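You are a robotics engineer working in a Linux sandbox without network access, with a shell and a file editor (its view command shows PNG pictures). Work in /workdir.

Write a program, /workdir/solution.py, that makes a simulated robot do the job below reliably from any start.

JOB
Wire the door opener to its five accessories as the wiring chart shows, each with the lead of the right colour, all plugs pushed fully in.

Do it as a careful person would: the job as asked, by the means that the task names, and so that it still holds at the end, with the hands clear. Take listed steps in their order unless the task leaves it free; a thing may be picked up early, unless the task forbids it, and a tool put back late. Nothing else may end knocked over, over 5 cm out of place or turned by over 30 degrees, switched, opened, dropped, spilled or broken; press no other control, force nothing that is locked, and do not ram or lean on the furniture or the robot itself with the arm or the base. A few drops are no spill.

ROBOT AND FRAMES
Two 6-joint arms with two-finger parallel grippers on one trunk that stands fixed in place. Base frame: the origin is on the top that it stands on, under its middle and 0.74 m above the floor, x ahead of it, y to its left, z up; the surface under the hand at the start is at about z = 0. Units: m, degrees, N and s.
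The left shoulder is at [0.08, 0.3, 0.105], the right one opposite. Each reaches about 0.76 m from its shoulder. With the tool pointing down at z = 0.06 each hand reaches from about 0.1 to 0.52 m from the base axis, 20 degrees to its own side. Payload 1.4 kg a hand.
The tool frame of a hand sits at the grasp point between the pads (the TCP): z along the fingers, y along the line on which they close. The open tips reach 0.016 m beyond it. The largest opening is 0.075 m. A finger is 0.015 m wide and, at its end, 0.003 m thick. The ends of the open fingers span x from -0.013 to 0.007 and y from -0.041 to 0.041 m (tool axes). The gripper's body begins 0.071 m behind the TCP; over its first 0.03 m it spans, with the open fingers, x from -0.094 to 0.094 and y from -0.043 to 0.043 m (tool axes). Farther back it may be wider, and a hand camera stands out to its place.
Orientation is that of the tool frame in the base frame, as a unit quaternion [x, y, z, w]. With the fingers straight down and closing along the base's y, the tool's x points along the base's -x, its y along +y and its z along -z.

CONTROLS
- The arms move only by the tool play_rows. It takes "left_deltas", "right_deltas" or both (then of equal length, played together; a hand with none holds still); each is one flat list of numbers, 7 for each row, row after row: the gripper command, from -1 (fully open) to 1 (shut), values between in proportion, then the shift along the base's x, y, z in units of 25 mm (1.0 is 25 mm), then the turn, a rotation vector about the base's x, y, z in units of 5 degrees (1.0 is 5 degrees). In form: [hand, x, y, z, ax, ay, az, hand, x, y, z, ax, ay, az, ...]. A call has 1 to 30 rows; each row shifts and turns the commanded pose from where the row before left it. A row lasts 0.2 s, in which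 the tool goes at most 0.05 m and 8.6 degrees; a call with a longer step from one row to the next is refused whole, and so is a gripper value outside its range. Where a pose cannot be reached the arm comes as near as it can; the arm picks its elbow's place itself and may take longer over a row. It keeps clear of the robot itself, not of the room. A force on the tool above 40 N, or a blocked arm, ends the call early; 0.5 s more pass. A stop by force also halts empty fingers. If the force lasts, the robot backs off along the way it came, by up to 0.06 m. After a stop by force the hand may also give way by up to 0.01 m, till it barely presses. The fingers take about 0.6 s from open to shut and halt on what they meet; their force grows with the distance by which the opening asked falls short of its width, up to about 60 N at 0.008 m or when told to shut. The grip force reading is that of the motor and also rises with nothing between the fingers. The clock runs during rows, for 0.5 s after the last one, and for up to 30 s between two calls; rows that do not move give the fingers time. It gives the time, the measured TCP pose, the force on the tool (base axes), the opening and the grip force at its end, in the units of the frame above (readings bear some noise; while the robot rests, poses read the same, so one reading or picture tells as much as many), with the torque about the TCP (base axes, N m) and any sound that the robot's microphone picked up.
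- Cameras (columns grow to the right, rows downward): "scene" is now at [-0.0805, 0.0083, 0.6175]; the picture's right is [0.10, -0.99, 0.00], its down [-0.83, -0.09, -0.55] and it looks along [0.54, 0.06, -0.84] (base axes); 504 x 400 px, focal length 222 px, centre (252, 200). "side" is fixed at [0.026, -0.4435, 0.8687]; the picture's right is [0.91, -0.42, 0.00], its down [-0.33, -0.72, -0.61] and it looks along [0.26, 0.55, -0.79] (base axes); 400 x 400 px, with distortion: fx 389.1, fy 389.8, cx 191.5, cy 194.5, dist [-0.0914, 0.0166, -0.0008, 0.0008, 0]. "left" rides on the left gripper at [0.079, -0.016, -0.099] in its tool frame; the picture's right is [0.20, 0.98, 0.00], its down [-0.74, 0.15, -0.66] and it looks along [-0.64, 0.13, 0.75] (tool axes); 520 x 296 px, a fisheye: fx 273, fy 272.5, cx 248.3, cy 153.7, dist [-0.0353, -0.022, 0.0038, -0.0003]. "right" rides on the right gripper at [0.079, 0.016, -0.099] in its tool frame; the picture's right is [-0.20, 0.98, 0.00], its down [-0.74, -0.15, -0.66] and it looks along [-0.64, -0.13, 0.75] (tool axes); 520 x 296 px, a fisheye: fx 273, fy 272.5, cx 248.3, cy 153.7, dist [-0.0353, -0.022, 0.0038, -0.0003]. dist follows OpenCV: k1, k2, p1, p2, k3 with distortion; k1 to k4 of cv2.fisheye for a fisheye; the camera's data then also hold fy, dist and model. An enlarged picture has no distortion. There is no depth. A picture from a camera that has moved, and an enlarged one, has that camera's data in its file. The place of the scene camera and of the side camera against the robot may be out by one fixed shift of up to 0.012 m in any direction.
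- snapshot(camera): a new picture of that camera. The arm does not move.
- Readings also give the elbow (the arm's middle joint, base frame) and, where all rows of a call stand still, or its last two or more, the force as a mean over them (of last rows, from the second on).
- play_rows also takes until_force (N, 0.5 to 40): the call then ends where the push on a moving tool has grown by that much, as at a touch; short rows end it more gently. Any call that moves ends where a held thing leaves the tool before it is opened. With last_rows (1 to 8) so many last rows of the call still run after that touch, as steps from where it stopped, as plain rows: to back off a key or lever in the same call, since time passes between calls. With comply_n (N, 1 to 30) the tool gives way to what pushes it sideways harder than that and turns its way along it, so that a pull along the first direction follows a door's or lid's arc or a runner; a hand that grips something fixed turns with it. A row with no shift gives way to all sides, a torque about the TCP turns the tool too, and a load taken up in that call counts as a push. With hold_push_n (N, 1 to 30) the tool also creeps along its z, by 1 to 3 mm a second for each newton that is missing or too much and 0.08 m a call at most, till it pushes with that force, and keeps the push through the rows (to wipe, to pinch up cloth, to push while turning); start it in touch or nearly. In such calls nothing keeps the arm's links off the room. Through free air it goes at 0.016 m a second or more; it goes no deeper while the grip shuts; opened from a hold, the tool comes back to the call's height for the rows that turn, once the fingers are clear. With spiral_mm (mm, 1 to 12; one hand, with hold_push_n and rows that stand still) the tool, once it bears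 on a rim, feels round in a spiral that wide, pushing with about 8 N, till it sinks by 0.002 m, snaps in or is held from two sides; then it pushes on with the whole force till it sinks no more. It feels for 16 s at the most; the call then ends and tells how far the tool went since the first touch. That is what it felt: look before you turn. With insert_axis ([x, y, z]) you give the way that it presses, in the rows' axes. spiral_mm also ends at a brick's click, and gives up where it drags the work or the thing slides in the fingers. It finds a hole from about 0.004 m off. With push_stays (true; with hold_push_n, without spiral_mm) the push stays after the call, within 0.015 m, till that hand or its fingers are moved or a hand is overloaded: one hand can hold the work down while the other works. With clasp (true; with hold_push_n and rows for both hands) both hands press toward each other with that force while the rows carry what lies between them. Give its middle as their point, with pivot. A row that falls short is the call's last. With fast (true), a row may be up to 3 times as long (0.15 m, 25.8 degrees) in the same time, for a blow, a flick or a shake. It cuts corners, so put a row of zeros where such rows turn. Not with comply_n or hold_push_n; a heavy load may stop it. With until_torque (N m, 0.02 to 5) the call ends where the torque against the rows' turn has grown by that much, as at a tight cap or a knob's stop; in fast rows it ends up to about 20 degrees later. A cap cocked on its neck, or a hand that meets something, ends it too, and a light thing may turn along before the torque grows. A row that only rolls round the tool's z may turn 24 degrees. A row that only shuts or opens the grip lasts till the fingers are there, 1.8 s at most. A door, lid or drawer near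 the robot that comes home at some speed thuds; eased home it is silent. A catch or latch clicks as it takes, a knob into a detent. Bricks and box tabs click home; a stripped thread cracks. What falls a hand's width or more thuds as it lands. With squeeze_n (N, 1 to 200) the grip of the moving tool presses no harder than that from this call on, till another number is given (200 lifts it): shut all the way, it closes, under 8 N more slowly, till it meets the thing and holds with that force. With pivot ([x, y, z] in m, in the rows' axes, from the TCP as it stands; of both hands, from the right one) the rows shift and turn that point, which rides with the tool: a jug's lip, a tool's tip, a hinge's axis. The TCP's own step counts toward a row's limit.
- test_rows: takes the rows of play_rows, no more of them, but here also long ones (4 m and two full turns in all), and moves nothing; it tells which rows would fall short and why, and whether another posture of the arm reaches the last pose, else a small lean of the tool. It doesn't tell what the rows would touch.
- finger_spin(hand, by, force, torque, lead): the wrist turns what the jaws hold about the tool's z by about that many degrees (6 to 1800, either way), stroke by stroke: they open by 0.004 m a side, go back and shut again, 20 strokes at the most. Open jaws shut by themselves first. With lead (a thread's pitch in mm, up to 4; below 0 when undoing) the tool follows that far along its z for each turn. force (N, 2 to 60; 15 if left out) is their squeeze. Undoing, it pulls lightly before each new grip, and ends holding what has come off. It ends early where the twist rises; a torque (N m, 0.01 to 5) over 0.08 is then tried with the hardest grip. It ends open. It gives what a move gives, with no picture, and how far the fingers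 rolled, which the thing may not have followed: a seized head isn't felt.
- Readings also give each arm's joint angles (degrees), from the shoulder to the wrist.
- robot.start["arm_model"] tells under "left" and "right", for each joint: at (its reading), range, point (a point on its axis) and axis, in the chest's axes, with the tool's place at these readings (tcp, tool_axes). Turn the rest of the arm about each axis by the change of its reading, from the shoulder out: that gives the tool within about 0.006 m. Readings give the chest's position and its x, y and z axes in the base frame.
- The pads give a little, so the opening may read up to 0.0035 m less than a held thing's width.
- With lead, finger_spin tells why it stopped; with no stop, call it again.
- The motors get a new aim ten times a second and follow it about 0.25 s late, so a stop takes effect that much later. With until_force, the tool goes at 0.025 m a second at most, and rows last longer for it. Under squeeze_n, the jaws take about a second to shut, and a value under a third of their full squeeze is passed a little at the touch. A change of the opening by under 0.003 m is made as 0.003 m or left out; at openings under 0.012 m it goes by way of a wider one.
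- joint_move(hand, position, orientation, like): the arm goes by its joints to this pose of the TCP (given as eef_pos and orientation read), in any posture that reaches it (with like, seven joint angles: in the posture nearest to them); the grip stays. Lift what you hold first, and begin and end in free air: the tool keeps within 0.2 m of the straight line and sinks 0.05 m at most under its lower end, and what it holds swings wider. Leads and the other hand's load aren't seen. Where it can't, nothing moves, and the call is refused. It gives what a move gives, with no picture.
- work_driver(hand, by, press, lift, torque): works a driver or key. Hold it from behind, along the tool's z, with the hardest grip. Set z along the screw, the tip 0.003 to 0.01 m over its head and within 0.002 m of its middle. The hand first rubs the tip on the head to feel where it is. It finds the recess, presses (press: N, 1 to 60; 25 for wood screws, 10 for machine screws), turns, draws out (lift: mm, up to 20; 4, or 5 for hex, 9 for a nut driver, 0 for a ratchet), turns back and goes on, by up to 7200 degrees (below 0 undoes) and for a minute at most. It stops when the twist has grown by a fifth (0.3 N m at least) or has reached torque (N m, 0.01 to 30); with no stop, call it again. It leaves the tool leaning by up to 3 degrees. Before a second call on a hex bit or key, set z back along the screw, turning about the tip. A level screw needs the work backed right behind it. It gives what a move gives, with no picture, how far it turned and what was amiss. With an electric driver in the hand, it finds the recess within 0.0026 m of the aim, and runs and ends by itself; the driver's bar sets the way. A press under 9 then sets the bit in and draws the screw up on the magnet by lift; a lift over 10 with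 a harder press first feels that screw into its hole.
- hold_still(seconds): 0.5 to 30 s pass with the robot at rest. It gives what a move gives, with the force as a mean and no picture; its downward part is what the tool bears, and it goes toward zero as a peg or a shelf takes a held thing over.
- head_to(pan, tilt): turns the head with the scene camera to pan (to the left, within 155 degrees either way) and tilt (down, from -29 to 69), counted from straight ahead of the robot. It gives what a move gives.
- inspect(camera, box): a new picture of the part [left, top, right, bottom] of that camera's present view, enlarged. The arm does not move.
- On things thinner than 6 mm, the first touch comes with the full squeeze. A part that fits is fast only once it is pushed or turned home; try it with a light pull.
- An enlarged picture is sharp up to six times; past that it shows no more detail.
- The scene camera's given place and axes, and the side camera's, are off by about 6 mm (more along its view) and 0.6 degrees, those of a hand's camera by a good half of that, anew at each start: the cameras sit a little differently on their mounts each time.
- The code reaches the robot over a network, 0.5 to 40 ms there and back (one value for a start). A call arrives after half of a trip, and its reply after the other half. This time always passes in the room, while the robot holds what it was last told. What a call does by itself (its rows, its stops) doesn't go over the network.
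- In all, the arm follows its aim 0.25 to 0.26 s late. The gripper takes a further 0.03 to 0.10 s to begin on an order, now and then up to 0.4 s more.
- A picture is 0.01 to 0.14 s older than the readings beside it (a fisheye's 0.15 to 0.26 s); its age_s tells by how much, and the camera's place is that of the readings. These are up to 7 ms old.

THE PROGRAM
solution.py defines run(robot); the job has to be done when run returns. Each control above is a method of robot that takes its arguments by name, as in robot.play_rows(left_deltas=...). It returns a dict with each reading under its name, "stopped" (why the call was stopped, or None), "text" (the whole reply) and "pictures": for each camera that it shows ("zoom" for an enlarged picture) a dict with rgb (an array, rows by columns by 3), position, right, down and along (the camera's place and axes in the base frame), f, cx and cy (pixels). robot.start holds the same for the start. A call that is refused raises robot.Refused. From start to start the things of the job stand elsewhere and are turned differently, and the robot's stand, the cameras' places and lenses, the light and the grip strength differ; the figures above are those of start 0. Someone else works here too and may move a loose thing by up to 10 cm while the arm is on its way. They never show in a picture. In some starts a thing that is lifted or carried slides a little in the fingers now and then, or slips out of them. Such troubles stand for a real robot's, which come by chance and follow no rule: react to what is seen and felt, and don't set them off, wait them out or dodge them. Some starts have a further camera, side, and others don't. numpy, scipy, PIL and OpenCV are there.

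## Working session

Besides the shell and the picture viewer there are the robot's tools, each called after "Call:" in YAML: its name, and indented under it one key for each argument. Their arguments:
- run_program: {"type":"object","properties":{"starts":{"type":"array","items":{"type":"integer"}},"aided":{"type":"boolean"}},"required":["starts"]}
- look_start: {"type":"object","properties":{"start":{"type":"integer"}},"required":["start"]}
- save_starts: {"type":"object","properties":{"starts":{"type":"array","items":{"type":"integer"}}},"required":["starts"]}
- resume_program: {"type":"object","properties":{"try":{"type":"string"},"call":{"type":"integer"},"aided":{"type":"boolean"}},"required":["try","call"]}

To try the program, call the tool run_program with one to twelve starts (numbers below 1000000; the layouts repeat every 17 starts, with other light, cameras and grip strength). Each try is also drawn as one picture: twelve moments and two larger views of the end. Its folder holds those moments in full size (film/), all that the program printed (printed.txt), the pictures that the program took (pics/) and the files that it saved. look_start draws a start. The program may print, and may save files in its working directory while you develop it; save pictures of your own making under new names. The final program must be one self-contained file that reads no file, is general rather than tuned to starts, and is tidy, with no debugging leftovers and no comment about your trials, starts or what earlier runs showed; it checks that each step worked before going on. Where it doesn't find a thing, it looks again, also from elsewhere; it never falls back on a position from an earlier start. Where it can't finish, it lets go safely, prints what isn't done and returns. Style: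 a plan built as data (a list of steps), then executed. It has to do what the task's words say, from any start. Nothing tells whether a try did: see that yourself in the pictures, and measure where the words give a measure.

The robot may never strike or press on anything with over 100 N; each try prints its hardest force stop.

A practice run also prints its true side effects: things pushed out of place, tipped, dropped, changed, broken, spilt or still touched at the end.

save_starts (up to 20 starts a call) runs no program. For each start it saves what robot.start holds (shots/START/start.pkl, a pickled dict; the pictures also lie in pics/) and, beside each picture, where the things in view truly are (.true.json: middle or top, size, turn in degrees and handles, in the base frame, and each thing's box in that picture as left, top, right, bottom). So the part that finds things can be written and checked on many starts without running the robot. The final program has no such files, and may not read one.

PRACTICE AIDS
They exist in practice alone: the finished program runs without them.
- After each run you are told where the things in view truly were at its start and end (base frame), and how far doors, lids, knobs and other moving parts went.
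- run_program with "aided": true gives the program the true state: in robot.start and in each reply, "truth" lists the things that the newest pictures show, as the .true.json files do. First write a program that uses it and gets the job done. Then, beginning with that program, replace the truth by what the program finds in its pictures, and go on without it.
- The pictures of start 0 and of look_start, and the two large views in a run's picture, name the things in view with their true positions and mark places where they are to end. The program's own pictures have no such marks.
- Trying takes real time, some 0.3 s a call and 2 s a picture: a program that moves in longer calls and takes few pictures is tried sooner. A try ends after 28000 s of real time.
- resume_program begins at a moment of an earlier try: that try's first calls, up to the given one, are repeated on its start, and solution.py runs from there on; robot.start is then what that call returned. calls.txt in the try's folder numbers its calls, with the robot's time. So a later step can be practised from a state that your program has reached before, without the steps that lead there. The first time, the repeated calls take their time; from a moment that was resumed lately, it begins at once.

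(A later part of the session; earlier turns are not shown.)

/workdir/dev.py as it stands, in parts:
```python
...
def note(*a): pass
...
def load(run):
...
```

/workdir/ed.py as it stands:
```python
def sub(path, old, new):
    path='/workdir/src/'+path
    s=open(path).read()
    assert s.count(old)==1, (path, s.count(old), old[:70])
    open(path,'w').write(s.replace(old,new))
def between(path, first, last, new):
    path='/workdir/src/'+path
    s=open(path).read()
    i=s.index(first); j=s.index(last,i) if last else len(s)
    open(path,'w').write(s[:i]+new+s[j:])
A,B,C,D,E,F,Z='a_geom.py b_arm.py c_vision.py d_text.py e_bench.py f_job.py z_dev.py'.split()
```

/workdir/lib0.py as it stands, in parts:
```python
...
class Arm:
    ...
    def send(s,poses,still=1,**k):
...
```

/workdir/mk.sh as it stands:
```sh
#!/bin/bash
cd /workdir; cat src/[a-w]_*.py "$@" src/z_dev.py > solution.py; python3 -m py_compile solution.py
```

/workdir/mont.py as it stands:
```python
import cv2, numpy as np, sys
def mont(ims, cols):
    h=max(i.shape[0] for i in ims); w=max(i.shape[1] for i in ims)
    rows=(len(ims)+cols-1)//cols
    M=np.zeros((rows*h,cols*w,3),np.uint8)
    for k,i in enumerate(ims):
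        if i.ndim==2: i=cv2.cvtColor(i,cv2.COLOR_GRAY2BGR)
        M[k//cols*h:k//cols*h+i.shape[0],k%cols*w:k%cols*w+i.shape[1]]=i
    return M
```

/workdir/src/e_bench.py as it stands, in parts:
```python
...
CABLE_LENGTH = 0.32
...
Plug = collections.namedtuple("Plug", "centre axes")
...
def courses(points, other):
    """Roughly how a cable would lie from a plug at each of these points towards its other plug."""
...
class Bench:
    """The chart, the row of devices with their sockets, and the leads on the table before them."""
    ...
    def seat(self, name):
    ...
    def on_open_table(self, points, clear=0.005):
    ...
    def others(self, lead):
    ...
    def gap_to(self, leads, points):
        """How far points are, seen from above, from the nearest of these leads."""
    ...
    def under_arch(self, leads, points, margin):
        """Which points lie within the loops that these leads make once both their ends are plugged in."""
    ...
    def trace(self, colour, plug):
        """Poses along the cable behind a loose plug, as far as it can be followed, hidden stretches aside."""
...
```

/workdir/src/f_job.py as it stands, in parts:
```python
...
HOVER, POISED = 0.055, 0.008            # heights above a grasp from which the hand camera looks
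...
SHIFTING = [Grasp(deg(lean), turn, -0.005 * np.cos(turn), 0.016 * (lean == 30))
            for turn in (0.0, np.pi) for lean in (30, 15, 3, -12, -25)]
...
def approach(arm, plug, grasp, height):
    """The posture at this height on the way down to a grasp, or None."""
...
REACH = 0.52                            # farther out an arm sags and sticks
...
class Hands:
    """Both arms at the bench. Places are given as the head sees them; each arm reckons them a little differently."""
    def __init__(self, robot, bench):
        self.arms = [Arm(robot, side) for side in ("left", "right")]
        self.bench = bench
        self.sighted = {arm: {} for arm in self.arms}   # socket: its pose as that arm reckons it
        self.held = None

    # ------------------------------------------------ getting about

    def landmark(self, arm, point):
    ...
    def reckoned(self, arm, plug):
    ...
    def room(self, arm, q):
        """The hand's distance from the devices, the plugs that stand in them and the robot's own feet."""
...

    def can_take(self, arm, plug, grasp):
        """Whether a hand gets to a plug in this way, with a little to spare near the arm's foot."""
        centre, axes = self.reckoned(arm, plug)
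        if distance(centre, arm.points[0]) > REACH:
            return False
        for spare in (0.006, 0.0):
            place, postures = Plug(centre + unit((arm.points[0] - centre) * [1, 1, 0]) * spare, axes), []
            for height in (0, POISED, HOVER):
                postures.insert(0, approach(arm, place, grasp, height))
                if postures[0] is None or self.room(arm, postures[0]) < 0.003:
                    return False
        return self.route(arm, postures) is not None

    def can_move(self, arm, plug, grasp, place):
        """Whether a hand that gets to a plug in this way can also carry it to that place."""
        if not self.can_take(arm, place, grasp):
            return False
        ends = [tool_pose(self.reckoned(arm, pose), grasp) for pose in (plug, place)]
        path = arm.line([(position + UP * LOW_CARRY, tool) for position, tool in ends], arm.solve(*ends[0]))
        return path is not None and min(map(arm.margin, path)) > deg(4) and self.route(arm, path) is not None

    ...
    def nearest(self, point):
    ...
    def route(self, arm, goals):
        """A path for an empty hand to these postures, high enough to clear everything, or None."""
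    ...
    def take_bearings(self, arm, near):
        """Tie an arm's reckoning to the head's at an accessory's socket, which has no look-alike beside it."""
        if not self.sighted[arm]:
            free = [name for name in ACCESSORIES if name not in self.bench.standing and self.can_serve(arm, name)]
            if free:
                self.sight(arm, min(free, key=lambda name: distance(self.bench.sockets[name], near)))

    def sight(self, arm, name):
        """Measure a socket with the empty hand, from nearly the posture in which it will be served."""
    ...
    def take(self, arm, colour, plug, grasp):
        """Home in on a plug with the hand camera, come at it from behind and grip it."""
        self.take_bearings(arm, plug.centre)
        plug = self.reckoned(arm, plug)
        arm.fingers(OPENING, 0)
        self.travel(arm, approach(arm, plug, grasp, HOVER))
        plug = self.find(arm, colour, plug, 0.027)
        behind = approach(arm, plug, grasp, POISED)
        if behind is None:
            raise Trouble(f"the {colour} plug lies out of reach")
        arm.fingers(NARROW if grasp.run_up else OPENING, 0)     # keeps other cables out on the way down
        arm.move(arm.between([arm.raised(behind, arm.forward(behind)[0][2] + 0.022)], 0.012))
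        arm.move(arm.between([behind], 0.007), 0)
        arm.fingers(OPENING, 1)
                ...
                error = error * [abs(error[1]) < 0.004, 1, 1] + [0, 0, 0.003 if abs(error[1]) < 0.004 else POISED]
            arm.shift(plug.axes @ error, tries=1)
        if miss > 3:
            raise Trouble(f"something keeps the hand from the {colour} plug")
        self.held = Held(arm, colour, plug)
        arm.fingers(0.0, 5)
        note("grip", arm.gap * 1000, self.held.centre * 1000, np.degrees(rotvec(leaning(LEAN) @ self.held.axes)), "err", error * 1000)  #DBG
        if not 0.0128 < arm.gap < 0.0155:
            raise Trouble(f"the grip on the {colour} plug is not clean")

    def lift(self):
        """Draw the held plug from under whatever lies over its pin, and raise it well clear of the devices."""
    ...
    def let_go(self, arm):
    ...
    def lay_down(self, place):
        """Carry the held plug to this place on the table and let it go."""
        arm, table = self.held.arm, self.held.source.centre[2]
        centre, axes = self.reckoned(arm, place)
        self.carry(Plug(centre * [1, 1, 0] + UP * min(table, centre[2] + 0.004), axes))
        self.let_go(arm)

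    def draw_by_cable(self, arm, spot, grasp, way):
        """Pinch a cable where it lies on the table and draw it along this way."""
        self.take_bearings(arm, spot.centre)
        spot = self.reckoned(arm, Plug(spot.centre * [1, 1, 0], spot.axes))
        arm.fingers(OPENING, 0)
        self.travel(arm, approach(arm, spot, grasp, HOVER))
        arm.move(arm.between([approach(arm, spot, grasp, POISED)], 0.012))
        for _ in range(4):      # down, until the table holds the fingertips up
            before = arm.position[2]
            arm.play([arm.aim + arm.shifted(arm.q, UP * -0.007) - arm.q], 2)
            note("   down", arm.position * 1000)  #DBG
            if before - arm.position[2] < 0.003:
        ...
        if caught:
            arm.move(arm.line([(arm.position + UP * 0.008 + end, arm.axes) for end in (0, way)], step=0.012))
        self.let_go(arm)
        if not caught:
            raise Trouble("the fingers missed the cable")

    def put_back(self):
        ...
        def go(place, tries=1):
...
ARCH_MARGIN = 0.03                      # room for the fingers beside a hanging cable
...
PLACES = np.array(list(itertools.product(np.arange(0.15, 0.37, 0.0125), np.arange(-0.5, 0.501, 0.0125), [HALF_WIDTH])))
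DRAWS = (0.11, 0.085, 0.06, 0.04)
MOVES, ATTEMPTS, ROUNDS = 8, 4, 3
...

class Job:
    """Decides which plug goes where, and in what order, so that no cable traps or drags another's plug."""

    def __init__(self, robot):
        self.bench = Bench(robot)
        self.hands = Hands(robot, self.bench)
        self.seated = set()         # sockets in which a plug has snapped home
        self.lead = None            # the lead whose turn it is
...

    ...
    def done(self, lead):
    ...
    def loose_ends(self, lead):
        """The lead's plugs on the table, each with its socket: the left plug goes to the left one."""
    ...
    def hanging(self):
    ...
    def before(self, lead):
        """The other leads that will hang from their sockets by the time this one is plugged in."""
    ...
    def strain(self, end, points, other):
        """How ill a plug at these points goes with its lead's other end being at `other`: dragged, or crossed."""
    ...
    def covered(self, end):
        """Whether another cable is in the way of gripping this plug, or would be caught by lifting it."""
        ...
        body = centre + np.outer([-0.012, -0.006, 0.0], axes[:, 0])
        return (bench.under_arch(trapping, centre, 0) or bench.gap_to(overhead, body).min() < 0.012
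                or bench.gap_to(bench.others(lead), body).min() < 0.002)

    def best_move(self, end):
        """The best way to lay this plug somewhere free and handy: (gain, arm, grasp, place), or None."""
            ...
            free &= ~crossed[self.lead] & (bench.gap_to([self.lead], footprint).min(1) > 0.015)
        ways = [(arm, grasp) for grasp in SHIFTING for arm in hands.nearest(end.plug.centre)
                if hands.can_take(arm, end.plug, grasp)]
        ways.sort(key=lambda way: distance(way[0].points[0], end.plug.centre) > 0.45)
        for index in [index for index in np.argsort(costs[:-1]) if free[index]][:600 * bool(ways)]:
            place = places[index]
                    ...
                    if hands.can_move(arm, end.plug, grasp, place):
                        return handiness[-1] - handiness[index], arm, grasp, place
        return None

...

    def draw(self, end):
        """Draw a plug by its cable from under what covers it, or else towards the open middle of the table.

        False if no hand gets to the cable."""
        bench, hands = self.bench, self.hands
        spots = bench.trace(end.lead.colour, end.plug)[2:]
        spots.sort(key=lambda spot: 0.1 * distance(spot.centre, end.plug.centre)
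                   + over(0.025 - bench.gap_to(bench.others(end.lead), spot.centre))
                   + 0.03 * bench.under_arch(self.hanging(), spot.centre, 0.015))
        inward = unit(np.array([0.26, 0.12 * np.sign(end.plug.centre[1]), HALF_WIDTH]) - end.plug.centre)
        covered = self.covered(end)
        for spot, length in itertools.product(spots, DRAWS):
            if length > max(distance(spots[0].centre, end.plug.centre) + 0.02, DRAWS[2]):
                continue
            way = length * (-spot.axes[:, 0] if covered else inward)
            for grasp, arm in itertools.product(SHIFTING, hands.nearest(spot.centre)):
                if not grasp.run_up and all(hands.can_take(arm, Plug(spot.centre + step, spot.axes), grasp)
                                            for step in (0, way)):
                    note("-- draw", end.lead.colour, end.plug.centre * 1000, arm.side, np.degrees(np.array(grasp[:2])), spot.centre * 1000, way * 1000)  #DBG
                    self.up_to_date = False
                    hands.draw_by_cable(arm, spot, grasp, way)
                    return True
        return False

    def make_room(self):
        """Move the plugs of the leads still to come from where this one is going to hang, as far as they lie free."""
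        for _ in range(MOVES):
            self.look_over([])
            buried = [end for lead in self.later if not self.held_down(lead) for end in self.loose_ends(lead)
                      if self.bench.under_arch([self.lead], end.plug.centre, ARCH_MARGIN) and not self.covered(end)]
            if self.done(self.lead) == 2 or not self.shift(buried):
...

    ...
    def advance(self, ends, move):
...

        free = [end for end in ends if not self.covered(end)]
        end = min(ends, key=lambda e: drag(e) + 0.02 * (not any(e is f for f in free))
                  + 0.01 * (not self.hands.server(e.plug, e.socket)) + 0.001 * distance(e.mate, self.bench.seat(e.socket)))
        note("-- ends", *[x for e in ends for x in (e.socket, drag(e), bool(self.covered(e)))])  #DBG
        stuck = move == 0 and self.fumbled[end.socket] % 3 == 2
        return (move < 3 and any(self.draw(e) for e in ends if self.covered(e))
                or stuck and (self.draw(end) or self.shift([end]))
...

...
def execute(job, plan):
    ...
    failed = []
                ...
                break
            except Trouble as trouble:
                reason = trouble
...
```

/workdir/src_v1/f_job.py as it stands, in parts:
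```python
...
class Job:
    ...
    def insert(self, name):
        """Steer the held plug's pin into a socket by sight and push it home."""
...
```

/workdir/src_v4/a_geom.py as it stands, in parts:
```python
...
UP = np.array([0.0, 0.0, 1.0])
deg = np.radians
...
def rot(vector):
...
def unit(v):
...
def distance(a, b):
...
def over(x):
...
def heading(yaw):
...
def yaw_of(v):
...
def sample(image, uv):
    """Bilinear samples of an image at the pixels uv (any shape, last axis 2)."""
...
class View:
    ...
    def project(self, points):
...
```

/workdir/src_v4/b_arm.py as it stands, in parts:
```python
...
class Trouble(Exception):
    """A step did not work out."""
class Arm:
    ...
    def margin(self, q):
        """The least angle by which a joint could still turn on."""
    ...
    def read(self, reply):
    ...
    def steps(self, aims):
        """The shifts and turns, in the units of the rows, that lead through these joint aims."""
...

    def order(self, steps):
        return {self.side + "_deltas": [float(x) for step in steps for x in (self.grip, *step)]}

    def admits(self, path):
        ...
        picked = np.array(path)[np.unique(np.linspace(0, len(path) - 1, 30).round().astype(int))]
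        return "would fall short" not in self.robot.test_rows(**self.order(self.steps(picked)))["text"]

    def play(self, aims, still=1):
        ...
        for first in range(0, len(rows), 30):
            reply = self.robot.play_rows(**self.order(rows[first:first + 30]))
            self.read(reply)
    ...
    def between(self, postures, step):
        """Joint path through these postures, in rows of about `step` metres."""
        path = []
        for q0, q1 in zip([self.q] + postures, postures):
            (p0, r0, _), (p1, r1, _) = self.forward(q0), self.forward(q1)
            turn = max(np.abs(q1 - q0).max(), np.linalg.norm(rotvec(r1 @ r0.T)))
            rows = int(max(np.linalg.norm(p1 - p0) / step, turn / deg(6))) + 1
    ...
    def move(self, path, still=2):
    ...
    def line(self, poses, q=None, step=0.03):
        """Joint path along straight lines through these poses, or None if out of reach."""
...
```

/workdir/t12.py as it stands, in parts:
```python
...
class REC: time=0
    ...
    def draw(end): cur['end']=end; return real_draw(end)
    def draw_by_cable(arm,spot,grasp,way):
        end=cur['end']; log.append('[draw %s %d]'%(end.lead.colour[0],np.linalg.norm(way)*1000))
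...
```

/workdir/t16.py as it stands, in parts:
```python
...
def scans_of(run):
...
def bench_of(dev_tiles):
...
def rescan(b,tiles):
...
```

```bash
cd /workdir && rm -rf src_v5 && cp -r src src_v5 && cat > p5.py <<'EOF'
from ed import *
sub(F,'''        self.held = None

    # ------------------------------------------------ getting about
''','''        self.awkward = []                               # (arm, grasp, where) of each grip that did not come off
        self.held = None

    # ------------------------------------------------ getting about
''')
between(F,'    def can_take(','    def can_move(','''    def can_take(self, arm, plug, grasp):
        """Whether a hand gets to a plug in this way, with a little to spare near the arm's foot."""
        centre, axes = self.reckoned(arm, plug)
        failed = [where for *way, where in self.awkward if way == [arm, grasp]]
        if distance(centre, arm.points[0]) > REACH or any(distance(where, plug.centre) < 0.02 for where in failed):
            return False
        for spare in (0.007 * unit((arm.points[0] - centre) * [1, 1, 0]) - 0.004 * UP, 0.0):
            postures = []
            for height in (0, POISED, HOVER):
                q = approach(arm, Plug(centre + spare, axes), grasp, height)
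                if q is None or arm.margin(q) < deg(2) or self.room(arm, q) < 0.003:
                    return False
                postures.insert(0, q)
        return self.route(arm, postures) is not None

''')
sub(F,'''        self.take_bearings(arm, plug.centre)
        plug = self.reckoned(arm, plug)
''','''        self.take_bearings(arm, plug.centre)
        self.awkward.append((arm, grasp, plug.centre))
        plug = self.reckoned(arm, plug)
''')
sub(F,'''            raise Trouble(f"the grip on the {colour} plug is not clean")
''','''            raise Trouble(f"the grip on the {colour} plug is not clean")
        self.awkward.pop()
''')
sub(F,'''UP * min(table, centre[2] + 0.004), axes))''','''UP * (min(table, centre[2]) + 0.003), axes))''')
sub(F,'''    def draw_by_cable(self, arm, spot, grasp, way):
        """Pinch a cable where it lies on the table and draw it along this way."""
        self.take_bearings(arm, spot.centre)
''','''    def draw_by_cable(self, arm, spot, grasp, way, height):
        """Pinch a cable where it lies on the table and draw it along this way, at this height."""
        self.take_bearings(arm, spot.centre)
        self.awkward.append((arm, grasp, spot.centre))
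''')
sub(F,'''            arm.move(arm.line([(arm.position + UP * 0.008 + end, arm.axes) for end in (0, way)], step=0.012))
        self.let_go(arm)
        if not caught:
            raise Trouble("the fingers missed the cable")
''','''            steps = (UP * height, UP * height + way, UP * 0.008 + way)
            arm.move(arm.line([(arm.position + step, arm.axes) for step in steps], step=0.012))
        self.let_go(arm)
        if not caught:
            raise Trouble("the fingers missed the cable")
        self.awkward.pop()
''')
between(F,'    def best_move(','        ways = [(arm, grasp) for grasp in SHIFTING','''    def hemmed_in(self, end):
        """Whether another plug lies where a finger would have to go."""
        centre, axes = end.plug
        fingers = centre + np.array([[-0.016, side * 0.014, 0] for side in (-1, 1)]) @ axes.T
        return any(distance(fingers, plug.centre + plug.axes[:, 0] * along).min() < 0.011
                   for plugs in self.bench.loose.values() for plug in plugs if plug is not end.plug
                   for along in (-0.012, 0, 0.007))

    def lies_free(self, end):
        return not (self.covered(end) or self.hemmed_in(end))

    def handiness(self, end, points):
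        """How far a plug at these points is from being ready for its socket."""
        return (0.4 * distance(points, self.bench.seat(end.socket))
                + self.strain(end, points, self.bench.seat(end.mate_socket))
                + 3 * self.strain(end, points, end.mate + [0, 0.02 * end.side, 0]))

    def rate(self, end, places):
        """For each of these places for a plug: its drawbacks, and whether the plug would lie free there."""
        bench = self.bench
        points = np.array([place.centre for place in places])
        forward = np.array([place.axes[:, 0] for place in places])
        footprint = points[:, None] + forward[:, None] * np.array([[0.022], [0], [-0.02], [-0.04]])
        crossed = {other: bench.gap_to([other], courses(points, end.mate)).min(1) < 0.004
                   for other in bench.others(end.lead) if other not in self.hanging()}
        costs = (self.handiness(end, points) + 0.3 * distance(points, end.plug.centre) + 0.07 * (1 - forward[:, 0])
                 + 5 * over(0.028 - bench.gap_to(bench.others(end.lead), footprint).min(1))
                 + sum(0.1 * (distance(points, tried) < 0.03) for tried in self.laid[end.socket])
                 + sum(crossed[other] * (0.1 if other in self.before(end.lead) else 0.02) for other in crossed))
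        free = (bench.on_open_table(points, 0.065) & (distance(points, end.mate) < CABLE_LENGTH - 0.04)
                & ~bench.under_arch(self.before(end.lead), points, ARCH_MARGIN + 0.012))
        if self.lead in crossed:    # nothing is laid on the lead whose turn it is
            free &= ~crossed[self.lead] & (bench.gap_to([self.lead], footprint).min(1) > 0.015)
        return costs, free

    def best_move(self, end):
        """The best way to lay this plug somewhere free and handy: (gain, arm, grasp, place), or None."""
        hands = self.hands
        places = [Plug(point, axes) for axes in (np.eye(3), rot(UP * deg(25) * end.side)) for point in PLACES]
        costs, free = self.rate(end, places)
''')
sub(F,'np.argsort(costs[:-1])','np.argsort(costs)')
sub(F,'''                        return handiness[-1] - handiness[index], arm, grasp, place''','''                        gain = self.handiness(end, end.plug.centre) - self.handiness(end, place.centre)
                        return gain, arm, grasp, place''')
between(F,'    def draw(self, end):','    def make_room(','''    def draw(self, end):
        """Draw a plug by its cable to where it lies free. False if no hand gets to the cable."""
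        bench, hands = self.bench, self.hands
        mate_is_fast = end.mate_socket in bench.standing
        pulls = [(spot, way) for spot in bench.trace(end.lead.colour, end.plug)[2:] for way in DRAWS
                 if way @ spot.axes[:, 0] < 0.01
                 and not (mate_is_fast and distance(spot.centre + way, end.mate)
                          > CABLE_LENGTH - 0.03 - distance(spot.centre, end.plug.centre))]
        if not pulls:
            return False
        paths = np.array([np.linspace(spot.centre, spot.centre + way, 8) for spot, way in pulls])
        places = [trailed(end.plug, path) for path in paths]
        costs, free = self.rate(end, places)
        costs += (0.15 * ~free + 0.3 * distance(paths[:, 0], end.plug.centre)
                  + 10 * over(0.025 - distance(np.array([place.centre for place in places]), end.plug.centre))
                  + 5 * over(0.025 - bench.gap_to(bench.others(end.lead), paths[:, 0]))
                  + 10 * over(0.02 - bench.gap_to(self.hanging(), paths).min(1)))
        for index in np.argsort(costs)[:300]:
            spot, way = pulls[index]
            for grasp, arm in itertools.product(SHIFTING, hands.nearest(spot.centre)):
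                if not grasp.run_up and all(hands.can_take(arm, Plug(spot.centre + step, spot.axes), grasp)
                                            for step in (0, way)):
                    note("-- draw", end.lead.colour, end.plug.centre * 1000, arm.side, np.degrees(np.array(grasp[:2])), spot.centre * 1000, way * 1000, places[index].centre * 1000, costs[index], free[index])  #DBG
                    self.up_to_date = False
                    self.laid[end.socket].append(places[index].centre)
                    hands.draw_by_cable(arm, spot, grasp, way, 0.008 if self.covered(end) else 0.03)
                    return True
        return False

''')
sub(F,'DRAWS = (0.11, 0.085, 0.06, 0.04)','DRAWS = [heading(yaw) * length for yaw in deg(np.arange(0, 360, 20)) for length in (0.04, 0.06, 0.085, 0.11, 0.14)]')
sub(F,'''

class Job:''','''

def trailed(plug, path):
    """Where a plug ends up when a point of its cable is drawn along this path."""
    centre, leash = plug.centre, distance(plug.centre, path[0])
    for point in path:
        centre = point + unit(centre - point) * min(leash, distance(centre, point))
    return Plug(centre, rot(UP * yaw_of(centre - path[-1])))


class Job:''')
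sub(F,'ARCH_MARGIN) and not self.covered(end)]','ARCH_MARGIN) and self.lies_free(end)]')
sub(F,'free = [end for end in ends if not self.covered(end)]','free = [end for end in ends if self.lies_free(end)]')
sub(F,'for e in ends if self.covered(e))','for e in ends if not self.lies_free(e))')
sub(F,'bool(self.covered(e)))])','bool(self.covered(e)), self.hemmed_in(e))])')
EOF
python3 p5.py && ./mk.sh && sed -i 's/def draw_by_cable(arm,spot,grasp,way):/def draw_by_cable(arm,spot,grasp,way,h):/' t12.py && cat > t17.py <<'EOF'
# draws on recorded scans: t17.py RUN:scan:colour:end ...
from t16 import *
import dev,time
class R:
    def test_rows(self,**k): return {"text":""}
class REC: time=0
dev.REC=REC
ims=[];px=0.0015
X,Y=np.meshgrid(np.arange(0.45,0.08,-px),np.arange(0.4,-0.4,-px),indexing='ij'); P=np.dstack([X,Y,np.full_like(X,0.004)])
to=lambda p:(int((0.4-p[1])/px),int((0.45-p[0])/px))
for arg in sys.argv[1:]:
    run,idx,col=arg.split(':')
    d,scans=scans_of(run); b=bench_of(d); tiles=scans[int(idx)]; rescan(b,tiles)
    r=R(); r.start=load(run)[0]; job=Job(r); job.bench=job.hands.bench=b; job.seated=set(b.standing)
    job.lead=[l for l in b.leads if l.colour[0]==col][0]; job.later=[l for l in b.others(job.lead) if job.done(l)<2]
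    out=np.zeros(X.shape+(3,),np.uint8);best=np.full(X.shape,9.0)
    for view in tiles:
        uv=view.project(P);dd=np.abs(uv/view.size-0.5).max(-1);ok=(dd<0.5)&(dd<best)
        out[ok]=sample(view.image,uv)[ok][:,::-1];best[ok]=dd[ok]
    txt=''
    for end in job.loose_ends(job.lead):
        txt+=' c%d h%d'%(job.covered(end),job.hemmed_in(end))
        if job.lies_free(end): continue
        def dbc(arm,spot,grasp,way,h):
            cv2.arrowedLine(out,to(spot.centre),to(spot.centre+way),(255,255,0),1,cv2.LINE_AA,0,0.1)
            p=trailed(end.plug,np.linspace(spot.centre,spot.centre+way,8)); cv2.arrowedLine(out,to(p.centre-p.axes[:,0]*.014),to(p.centre+p.axes[:,0]*.02),(0,255,0),2,cv2.LINE_AA,0,0.3)
        job.hands.draw_by_cable=dbc; t0=time.time(); ok=job.draw(end); txt+=' %s %.1fs'%(ok,time.time()-t0)
    cv2.putText(out,arg[4:]+txt,(3,out.shape[0]-5),0,0.5,(0,255,255),1,cv2.LINE_AA); ims.append(out)
cv2.imwrite('v/a.png',mont(ims,3))
EOF
python3 - <<'EOF'
import re,glob
for run in sorted(glob.glob('/workdir/runs/02[345]_*')):
    lines=open(run+'/notes.txt').read().split('\n');n=0;o=[]
    for i,l in enumerate(lines):
        if l.startswith('scan'):
            nxt=next((x for x in lines[i+1:] if x.startswith(('-- shift','-- draw','-- connect','-- finish','scan'))),'')
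            if not nxt.startswith('scan'):
                if nxt.startswith('-- draw'): o.append('%s:%d:%s'%(run.split('/')[-1],n,nxt.split()[2][0]))
                n+=1
    print(' '.join(o))
EOF
```

```text
023_start3:12:y 023_start3:13:y 023_start3:14:y 023_start3:16:y
023_start4:14:y 023_start4:15:y 023_start4:17:y 023_start4:19:y 023_start4:22:y
023_start5:13:r 023_start5:15:r 023_start5:16:r
023_start6:7:y 023_start6:46:o 023_start6:49:o

024_start7:11:r 024_start7:21:y 024_start7:22:y 024_start7:23:y 024_start7:24:y 024_start7:26:y 024_start7:27:y 024_start7:28:y 024_start7:29:y 024_start7:32:r
024_start8:12:y 024_start8:13:y 024_start8:14:y 024_start8:15:y 024_start8:16:y 024_start8:18:y 024_start8:19:y 024_start8:23:y
024_start9:5:p 024_start9:10:p 024_start9:11:p 024_start9:12:p
025_start0:10:p
025_start11:8:w
025_start13:3:w 025_start13:7:w 025_start13:20:y 025_start13:21:y
025_start8:10:r 025_start8:16:p 025_start8:20:p 025_start8:24:y 025_start8:26:y 025_start8:28:y
```

```bash
cd /workdir && python3 t17.py 025_start8:14:p 025_start8:16:p 025_start8:24:y 025_start8:26:y 025_start8:28:y 025_start0:10:p 025_start11:8:w 025_start13:20:y 025_start13:21:y 023_start3:12:y 023_start4:14:y 023_start5:13:r 024_start7:21:y 024_start8:12:y 024_start9:5:p 2>&1 | tail -5
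```

```text
(no output)
```

View /workdir/v/a.png

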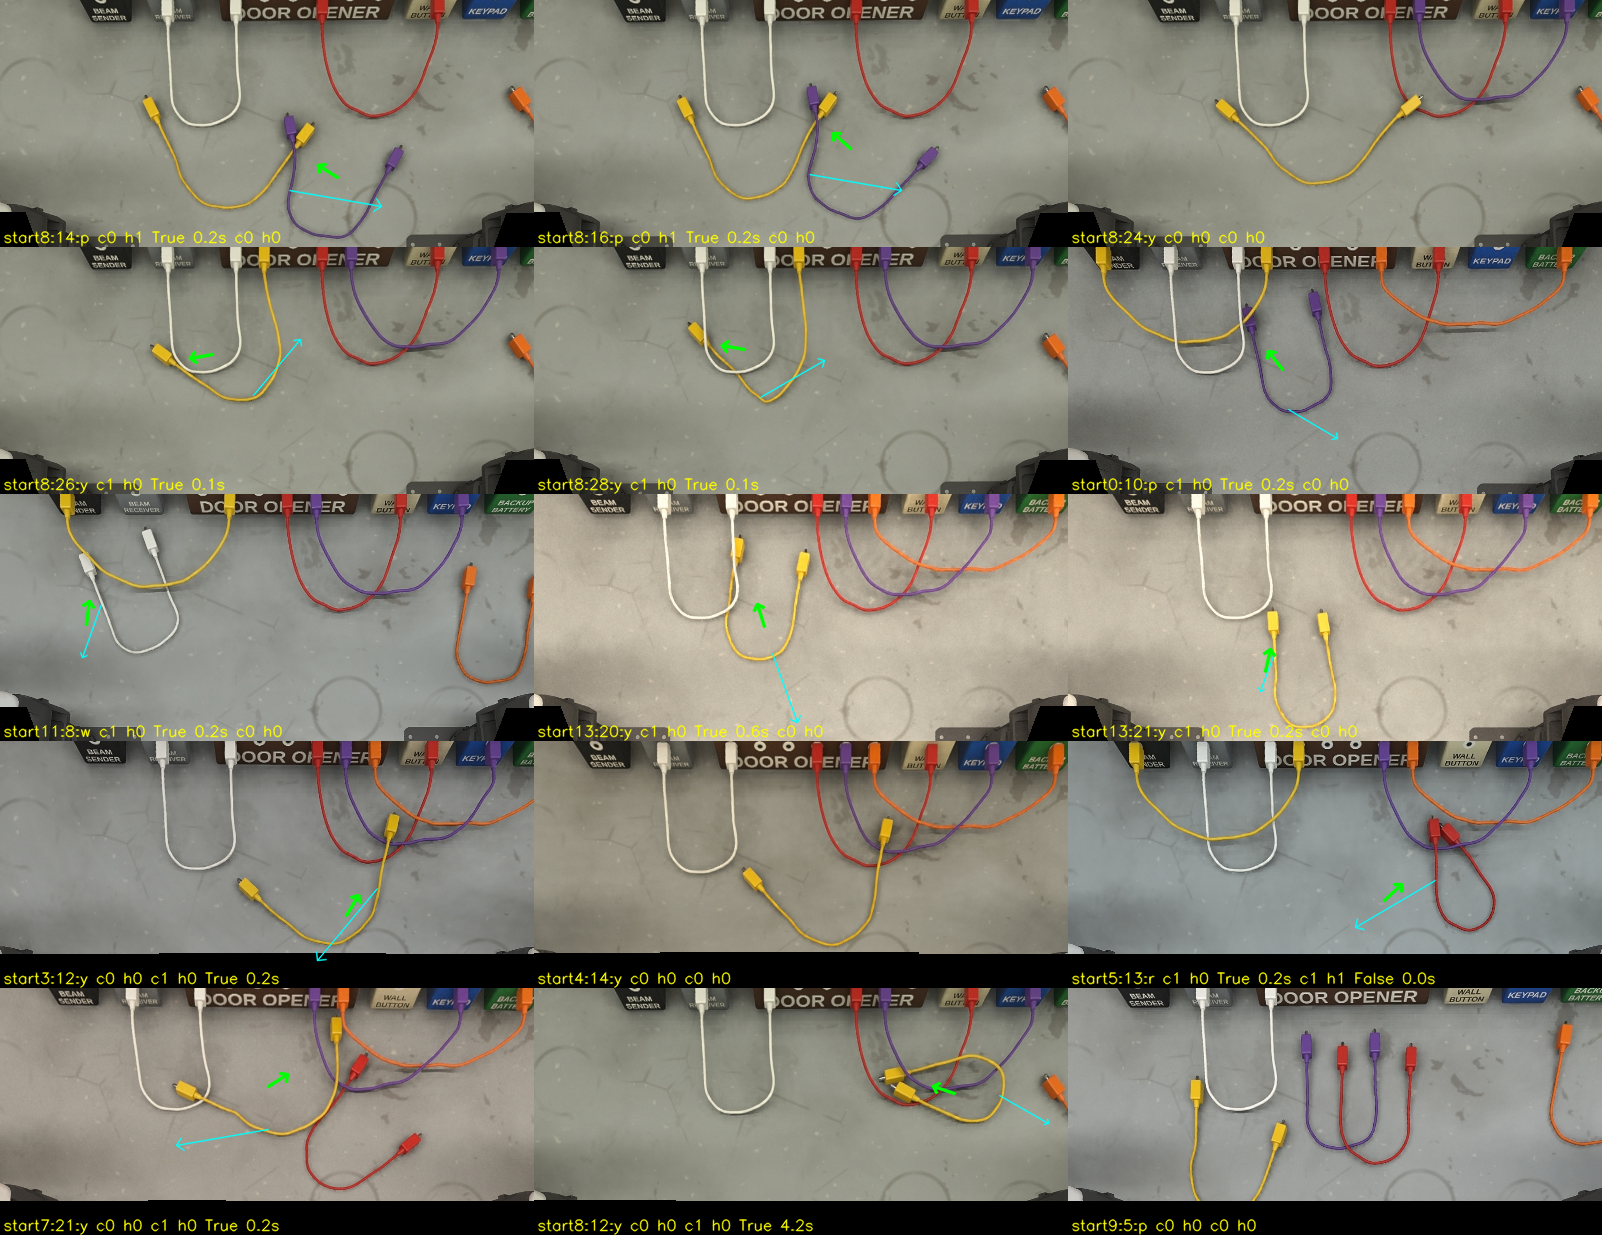

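```bash
cd /workdir && cat > p5.py <<'EOF'
from ed import *
between(F,'        paths = np.array([np.linspace(spot.centre','        for index in np.argsort(costs)[:300]','''        paths = np.array([np.linspace(spot.centre, spot.centre + way, 8) for spot, way in pulls])
        trails = trailed(end.plug.centre, paths)
        places = [Plug(trail[-1], rot(UP * yaw_of(trail[-1] - path[-1]))) for trail, path in zip(trails, paths)]
        costs, free = self.rate(end, places)
        costs += (0.1 * ~free + 0.3 * bench.under_arch(self.before(end.lead), trails[:, -1], 0.012)
                  + distance(paths[:, 0], end.plug.centre) + 10 * over(0.025 - distance(trails[:, -1], end.plug.centre))
                  + 10 * over(0.02 - bench.gap_to(bench.others(end.lead), trails)).mean(1)
                  + 15 * over(0.018 - bench.gap_to(bench.others(end.lead), paths[:, 0]))
                  + 15 * over(0.015 - bench.gap_to(self.hanging(), paths[:, 1:]).min(1)))
''')
between(F,'def trailed(','class Job:','''def trailed(centre, paths):
    """The ways that a plug goes when a point of its cable is drawn along these paths."""
    leash, trails = distance(centre, paths[:, 0]), []
    for point in paths.transpose(1, 0, 2):
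        centre = point + unit(centre - point) * np.minimum(leash, distance(centre, point))[:, None]
        trails.append(centre)
    return np.stack(trails, 1)


''')
sub(F,'0.008 if self.covered(end) else 0.03)','0.008 if self.covered(end) else 0.04)')
sub(F,'bench.gap_to(overhead, body).min() < 0.012','bench.gap_to(overhead, body).min() < 0.007')
EOF
python3 p5.py && ./mk.sh && python3 - <<'EOF'
s=open('/workdir/t17.py').read()
s=s.replace("p=trailed(end.plug,np.linspace(spot.centre,spot.centre+way,8));","c=trailed(end.plug.centre,np.linspace(spot.centre,spot.centre+way,8)[None])[0,-1]; p=Plug(c,rot(UP*yaw_of(c-spot.centre-way)));")
s=s.replace("if job.lies_free(end): continue","if job.lies_free(end) and len(job.loose_ends(job.lead))>1: continue")
open('/workdir/t17.py','w').write(s)
EOF
python3 t17.py 025_start8:14:p 025_start8:16:p 025_start8:26:y 025_start8:28:y 025_start0:10:p 025_start11:8:w 025_start13:20:y 025_start13:21:y 023_start3:12:y  023_start5:13:r 024_start7:21:y 023_start6:46:o 2>&1 | tail -5
```

```text
(no output)
```

View /workdir/v/a.png

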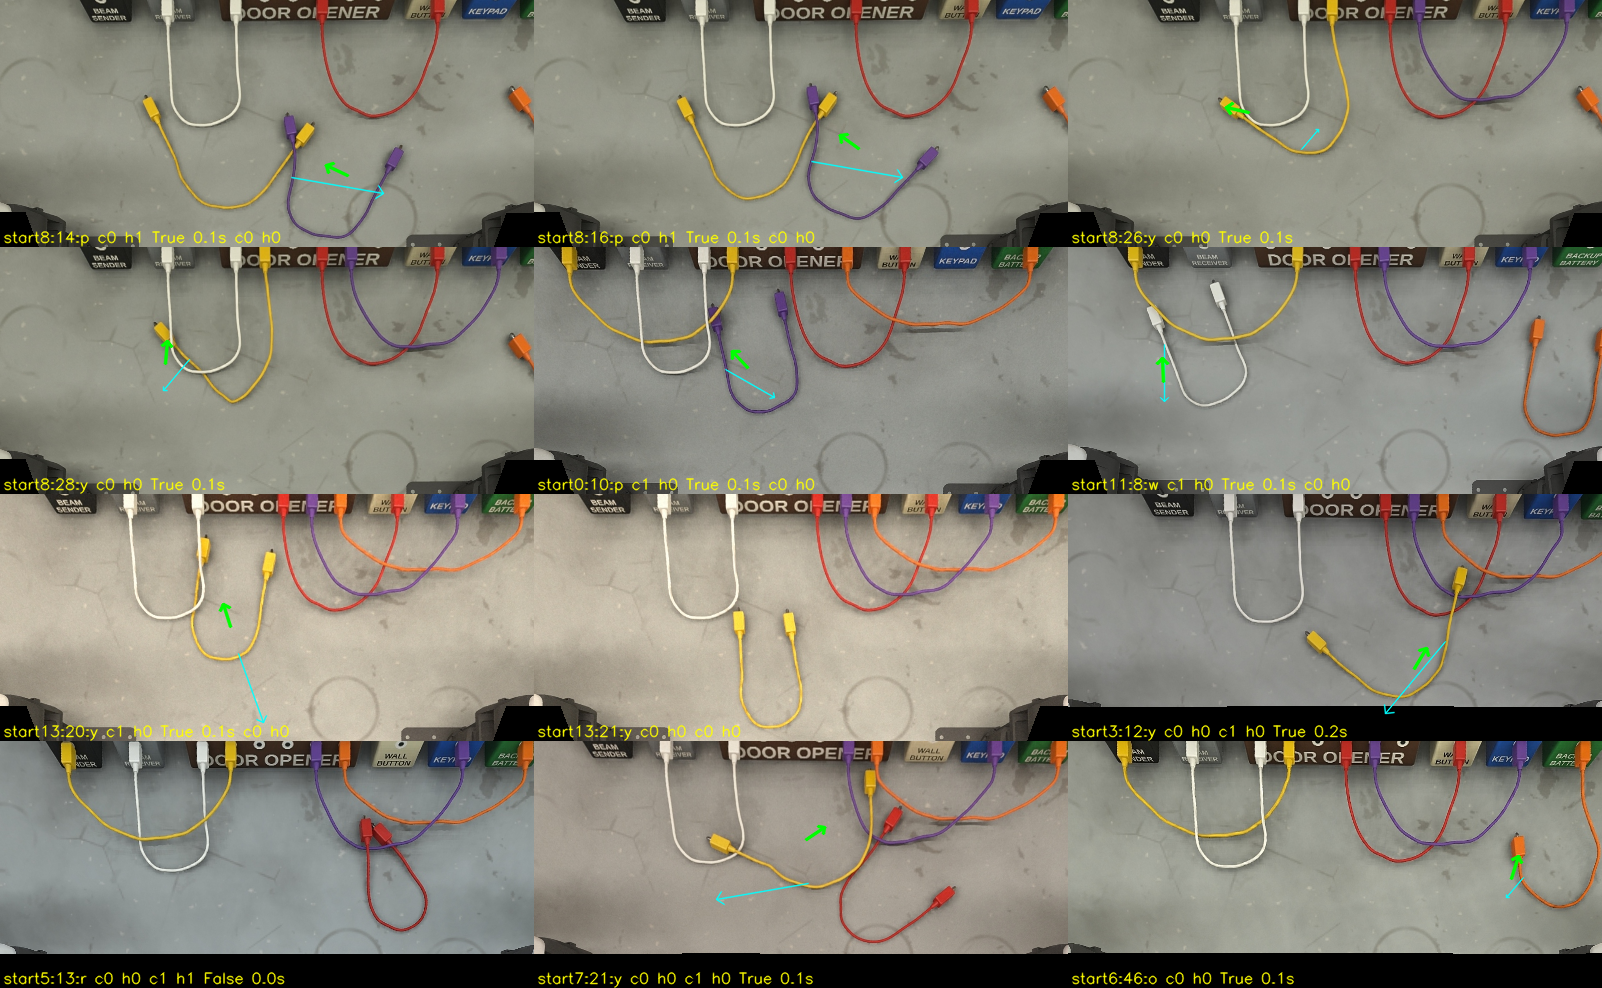

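```bash
cd /workdir && cat > p5.py <<'EOF'
from ed import *
sub(F,'''                  + 10 * over(0.02 - bench.gap_to(bench.others(end.lead), trails)).mean(1)
''','''                  + 3 * over(0.04 - end.side * (paths[:, -1] - end.mate)[:, 1])
                  + 10 * over(0.02 - bench.gap_to(bench.others(end.lead), trails)).mean(1)
''')
sub(F,'''            if free:
                self.sight(arm, min(free, key=lambda name: distance(self.bench.sockets[name], near)))
''','''            if not free:
                raise Trouble(f"the {arm.side} arm has no socket to take its bearings from")
            self.sight(arm, min(free, key=lambda name: distance(self.bench.sockets[name], near)))
''')
sub(B,'''        """Joint path through these postures, in rows of about `step` metres."""
        path = []
''','''        """Joint path through these postures, in rows of about `step` metres."""
        if any(q is None for q in postures):
            raise Trouble(f"out of the {self.side} arm's reach")
        path = []
''')
sub(F,'''        self.bench = Bench(robot)
        self.hands = Hands(robot, self.bench)
''','''        self.setbacks = (Trouble, robot.Refused)
        self.bench = Bench(robot)
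        self.hands = Hands(robot, self.bench)
''')
sub(F,'except Trouble as trouble:','except job.setbacks as trouble:')
EOF
python3 p5.py && ./mk.sh && timeout 550 python3 t12.py 1 2 5 2>&1 | tail
```

```text
Traceback (most recent call last):
  File "/workdir/t12.py", line 22, in <module>
    r=R(); r.start=load(run)[0]; job=Job(r); job.bench=job.hands.bench=b
                                     ~~~^^^
  File "/workdir/src/f_job.py", line 589, in __init__
    self.setbacks = (Trouble, robot.Refused)
                              ^^^^^^^^^^^^^
AttributeError: 'R' object has no attribute 'Refused'
```

```bash
cd /workdir && cat > p5.py <<'EOF'
from ed import *
sub(F,'''        self.setbacks = (Trouble, robot.Refused)
''','')
sub(F,'except job.setbacks as trouble:','except Trouble as trouble:')
sub(B,'''        return "would fall short" not in self.robot.test_rows(**self.order(self.steps(picked)))["text"]
''','''        return "would fall short" not in self.send(self.robot.test_rows, self.steps(picked))["text"]
''')
sub(B,'''    def order(self, steps):
        return {self.side + "_deltas": [float(x) for step in steps for x in (self.grip, *step)]}
''','''    def send(self, control, steps):
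        try:
            return control(**{self.side + "_deltas": [float(x) for step in steps for x in (self.grip, *step)]})
        except self.robot.Refused as refusal:
            raise Trouble(f"a move of the {self.side} arm was refused: {refusal}") from refusal
''')
sub(B,'reply = self.robot.play_rows(**self.order(rows[first:first + 30]))','reply = self.send(self.robot.play_rows, rows[first:first + 30])')
EOF
python3 p5.py && ./mk.sh && timeout 550 python3 t12.py 1 2 5 2>&1 | tail
```

```text
1 p/y | Wr Wl (p r 29) Rr Rl (o r 14) Or Ol (p l 29) Pl Pr Yr Yl [] 5s
2 y/w r/p | Yl Yr (w l 29) Wl Wr [draw r 60] Rl (p r 29) (p r 29) (r r 14) Rr (o r 29) Pl Pr Or Ol [] 5s
5 r/y p/y y/p r/p | (w l 29) (w l 14) Wl Wr Rl Rr UNDER! (p r 29) UNDER! Pl Pr [draw y 140] Yr Yl Or (o r 14) Ol [] 4s
```

Call:
run_program:
  starts: [18,19,22,24]
  aided: false

```text
start 18: the program ran to its end; ended at 854 s after 921 calls; force stops 0; side effects: none; picture: runs/026_start18/film.png
truly, at the start (base frame, m): yellow lead middle [0.222, -0.009, 0.003]; yellow plug middle [0.328, 0.011, 0.008], turned -54.0 degrees; yellow plug middle [0.271, 0.083, 0.008], turned -57.0 degrees; white lead middle [0.237, 0.235, 0.003]; white plug middle [0.322, 0.168, 0.008], turned -100.0 degrees; white plug middle [0.34, 0.267, 0.008], turned -100.0 degrees; red lead middle [0.271, -0.175, 0.003]; red plug middle [0.361, -0.116, 0.008], turned -85.0 degrees; red plug middle [0.371, -0.216, 0.008], turned -84.0 degrees; purple lead middle [0.24, 0.005, 0.006]; purple plug middle [0.355, 0.054, 0.008], turned -87.0 degrees; purple plug middle [0.311, -0.066, 0.008], turned -100.0 degrees; orange lead middle [0.24, -0.286, 0.003]; orange plug middle [0.347, -0.294, 0.008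], turned -122.0 degrees; orange plug middle [0.295, -0.379, 0.008], turned -122.0 degrees; wiring chart middle [0.676, 0.023, 0.168], turned -89.0 degrees
truly, at the end (base frame, m): yellow lead middle [0.325, 0.175, 0.033]; yellow plug middle [0.401, 0.06, 0.045], turned -90.0 degrees; yellow plug middle [0.401, 0.29, 0.045], turned -90.0 degrees; white lead middle [0.308, 0.149, 0.023]; white plug middle [0.401, 0.1, 0.045], turned -90.0 degrees; white plug middle [0.401, 0.195, 0.045], turned -90.0 degrees; red lead middle [0.313, -0.101, 0.025]; red plug middle [0.401, -0.02, 0.045], turned -89.0 degrees; red plug middle [0.4, -0.18, 0.045], turned -90.0 degrees; purple lead middle [0.318, -0.162, 0.032]; purple plug middle [0.4, -0.06, 0.045], turned -89.0 degrees; purple plug middle [0.4, -0.265, 0.046], turned -90.0 degrees; orange lead middle [0.333, -0.228, 0.035]; orange plug middle [0.401, -0.101, 0.045], turned -88.0 degrees; orange plug middle [0.401, -0.355, 0.045], turned -91.0 degrees

start 19: the program ran to its end; ended at 1047 s after 1070 calls; force stops 0; side effects: none; picture: runs/026_start19/film.png
truly, at the start (base frame, m): yellow lead middle [0.22, 0.188, 0.005]; yellow plug middle [0.313, 0.134, 0.008], turned -92.0 degrees; yellow plug middle [0.317, 0.234, 0.008], turned -92.0 degrees; white lead middle [0.23, 0.277, 0.003]; white plug middle [0.338, 0.287, 0.008], turned -57.0 degrees; white plug middle [0.283, 0.371, 0.008], turned -57.0 degrees; red lead middle [0.146, -0.01, 0.003]; red plug middle [0.252, 0.009, 0.008], turned -108.0 degrees; red plug middle [0.222, -0.087, 0.008], turned -108.0 degrees; purple lead middle [0.275, -0.108, 0.003]; purple plug middle [0.365, -0.058, 0.008], turned -91.0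 degrees; purple plug middle [0.364, -0.158, 0.008], turned -91.0 degrees; orange lead middle [0.242, -0.335, 0.003]; orange plug middle [0.325, -0.267, 0.008], turned -78.0 degrees; orange plug middle [0.346, -0.365, 0.008], turned -78.0 degrees; wiring chart middle [0.663, 0.018, 0.168], turned -93.0 degrees
truly, at the end (base frame, m): yellow lead middle [0.332, 0.174, 0.022]; yellow plug middle [0.401, 0.06, 0.045], turned -91.0 degrees; yellow plug middle [0.401, 0.29, 0.045], turned -90.0 degrees; white lead middle [0.309, 0.146, 0.024]; white plug middle [0.401, 0.1, 0.045], turned -90.0 degrees; white plug middle [0.401, 0.195, 0.045], turned -90.0 degrees; red lead middle [0.314, -0.095, 0.027]; red plug middle [0.401, -0.02, 0.045], turned -90.0 degrees; red plug middle [0.4, -0.18, 0.044], turned -91.0 degrees; purple lead middle [0.325, -0.161, 0.025]; purple plug middle [0.401, -0.06, 0.045], turned -90.0 degrees; purple plug middle [0.401, -0.265, 0.045], turned -90.0 degrees; orange lead middle [0.334, -0.228, 0.035]; orange plug middle [0.401, -0.1, 0.045], turned -89.0 degrees; orange plug middle [0.401, -0.355, 0.045], turned -90.0 degrees

start 22: the program ran to its end; ended at 792 s after 871 calls; force stops 0; side effects: none; picture: runs/026_start22/film.png
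truly, at the start (base frame, m): yellow lead middle [0.255, 0.011, 0.003]; yellow plug middle [0.363, -0.001, 0.008], turned -70.0 degrees; yellow plug middle [0.323, 0.097, 0.008], turned -65.0 degrees; white lead middle [0.19, 0.281, 0.003]; white plug middle [0.295, 0.259, 0.008], turned -74.0 degrees; white plug middle [0.267, 0.355, 0.008], turned -74.0 degrees; red lead middle [0.174, -0.084, 0.003]; red plug middle [0.241, 0.0, 0.008], turned -67.0 degrees; red plug middle [0.281, -0.091, 0.008], turned -66.0 degrees; purple lead middle [0.245, 0.008, 0.004]; purple plug middle [0.347, 0.043, 0.008], turned -98.0 degrees; purple plug middle [0.332, -0.049, 0.008], turned -93.0 degrees; orange lead middle [0.185, -0.374, 0.003]; orange plug middle [0.253, -0.29, 0.008], turned -67.0 degrees; orange plug middle [0.292, -0.382, 0.008], turned -67.0 degrees; wiring chart middle [0.654, -0.029, 0.168], turned -86.0 degrees
truly, at the end (base frame, m): yellow lead middle [0.325, 0.174, 0.032]; yellow plug middle [0.401, 0.06, 0.045], turned -90.0 degrees; yellow plug middle [0.401, 0.29, 0.044], turned -90.0 degrees; white lead middle [0.309, 0.148, 0.022]; white plug middle [0.401, 0.1, 0.045], turned -90.0 degrees; white plug middle [0.401, 0.195, 0.044], turned -90.0 degrees; red lead middle [0.317, -0.108, 0.023]; red plug middle [0.4, -0.021, 0.045], turned -88.0 degrees; red plug middle [0.4, -0.179, 0.045], turned -92.0 degrees; purple lead middle [0.319, -0.163, 0.03]; purple plug middle [0.401, -0.06, 0.045], turned -90.0 degrees; purple plug middle [0.401, -0.265, 0.045], turned -90.0 degrees; orange lead middle [0.334, -0.228, 0.036]; orange plug middle [0.4, -0.1, 0.044], turned -90.0 degrees; orange plug middle [0.401, -0.355, 0.045], turned -90.0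 degrees

start 24: the program ran to its end; ended at 801 s after 903 calls; force stops 0; side effects: none; picture: runs/026_start24/film.png
truly, at the start (base frame, m): yellow lead middle [0.23, 0.206, 0.004]; yellow plug middle [0.31, 0.134, 0.008], turned -104.0 degrees; yellow plug middle [0.335, 0.231, 0.008], turned -104.0 degrees; white lead middle [0.183, 0.255, 0.003]; white plug middle [0.266, 0.186, 0.008], turned -102.0 degrees; white plug middle [0.287, 0.284, 0.008], turned -102.0 degrees; red lead middle [0.218, -0.134, 0.003]; red plug middle [0.326, -0.132, 0.008], turned -117.0 degrees; red plug middle [0.281, -0.221, 0.008], turned -117.0 degrees; purple lead middle [0.252, 0.041, 0.003]; purple plug middle [0.356, 0.069, 0.008], turned -103.0 degrees; purple plug middle [0.334, -0.028, 0.008], turned -103.0 degrees; orange lead middle [0.273, -0.309, 0.003]; orange plug middle [0.373, -0.272, 0.008], turned -97.0 degrees; orange plug middle [0.36, -0.371, 0.008], turned -97.0 degrees; wiring chart middle [0.665, -0.021, 0.168], turned -93.0 degrees
truly, at the end (base frame, m): yellow lead middle [0.325, 0.176, 0.03]; yellow plug middle [0.401, 0.061, 0.045], turned -92.0 degrees; yellow plug middle [0.401, 0.29, 0.045], turned -89.0 degrees; white lead middle [0.307, 0.147, 0.029]; white plug middle [0.401, 0.1, 0.045], turned -90.0 degrees; white plug middle [0.4, 0.195, 0.046], turned -89.0 degrees; red lead middle [0.313, -0.1, 0.024]; red plug middle [0.401, -0.02, 0.045], turned -89.0 degrees; red plug middle [0.401, -0.18, 0.045], turned -90.0 degrees; purple lead middle [0.32, -0.16, 0.029]; purple plug middle [0.401, -0.06, 0.045], turned -90.0 degrees; purple plug middle [0.401, -0.265, 0.045], turned -90.0 degrees; orange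 lead middle [0.335, -0.227, 0.033]; orange plug middle [0.401, -0.1, 0.045], turned -90.0 degrees; orange plug middle [0.401, -0.355, 0.045], turned -91.0 degrees
```

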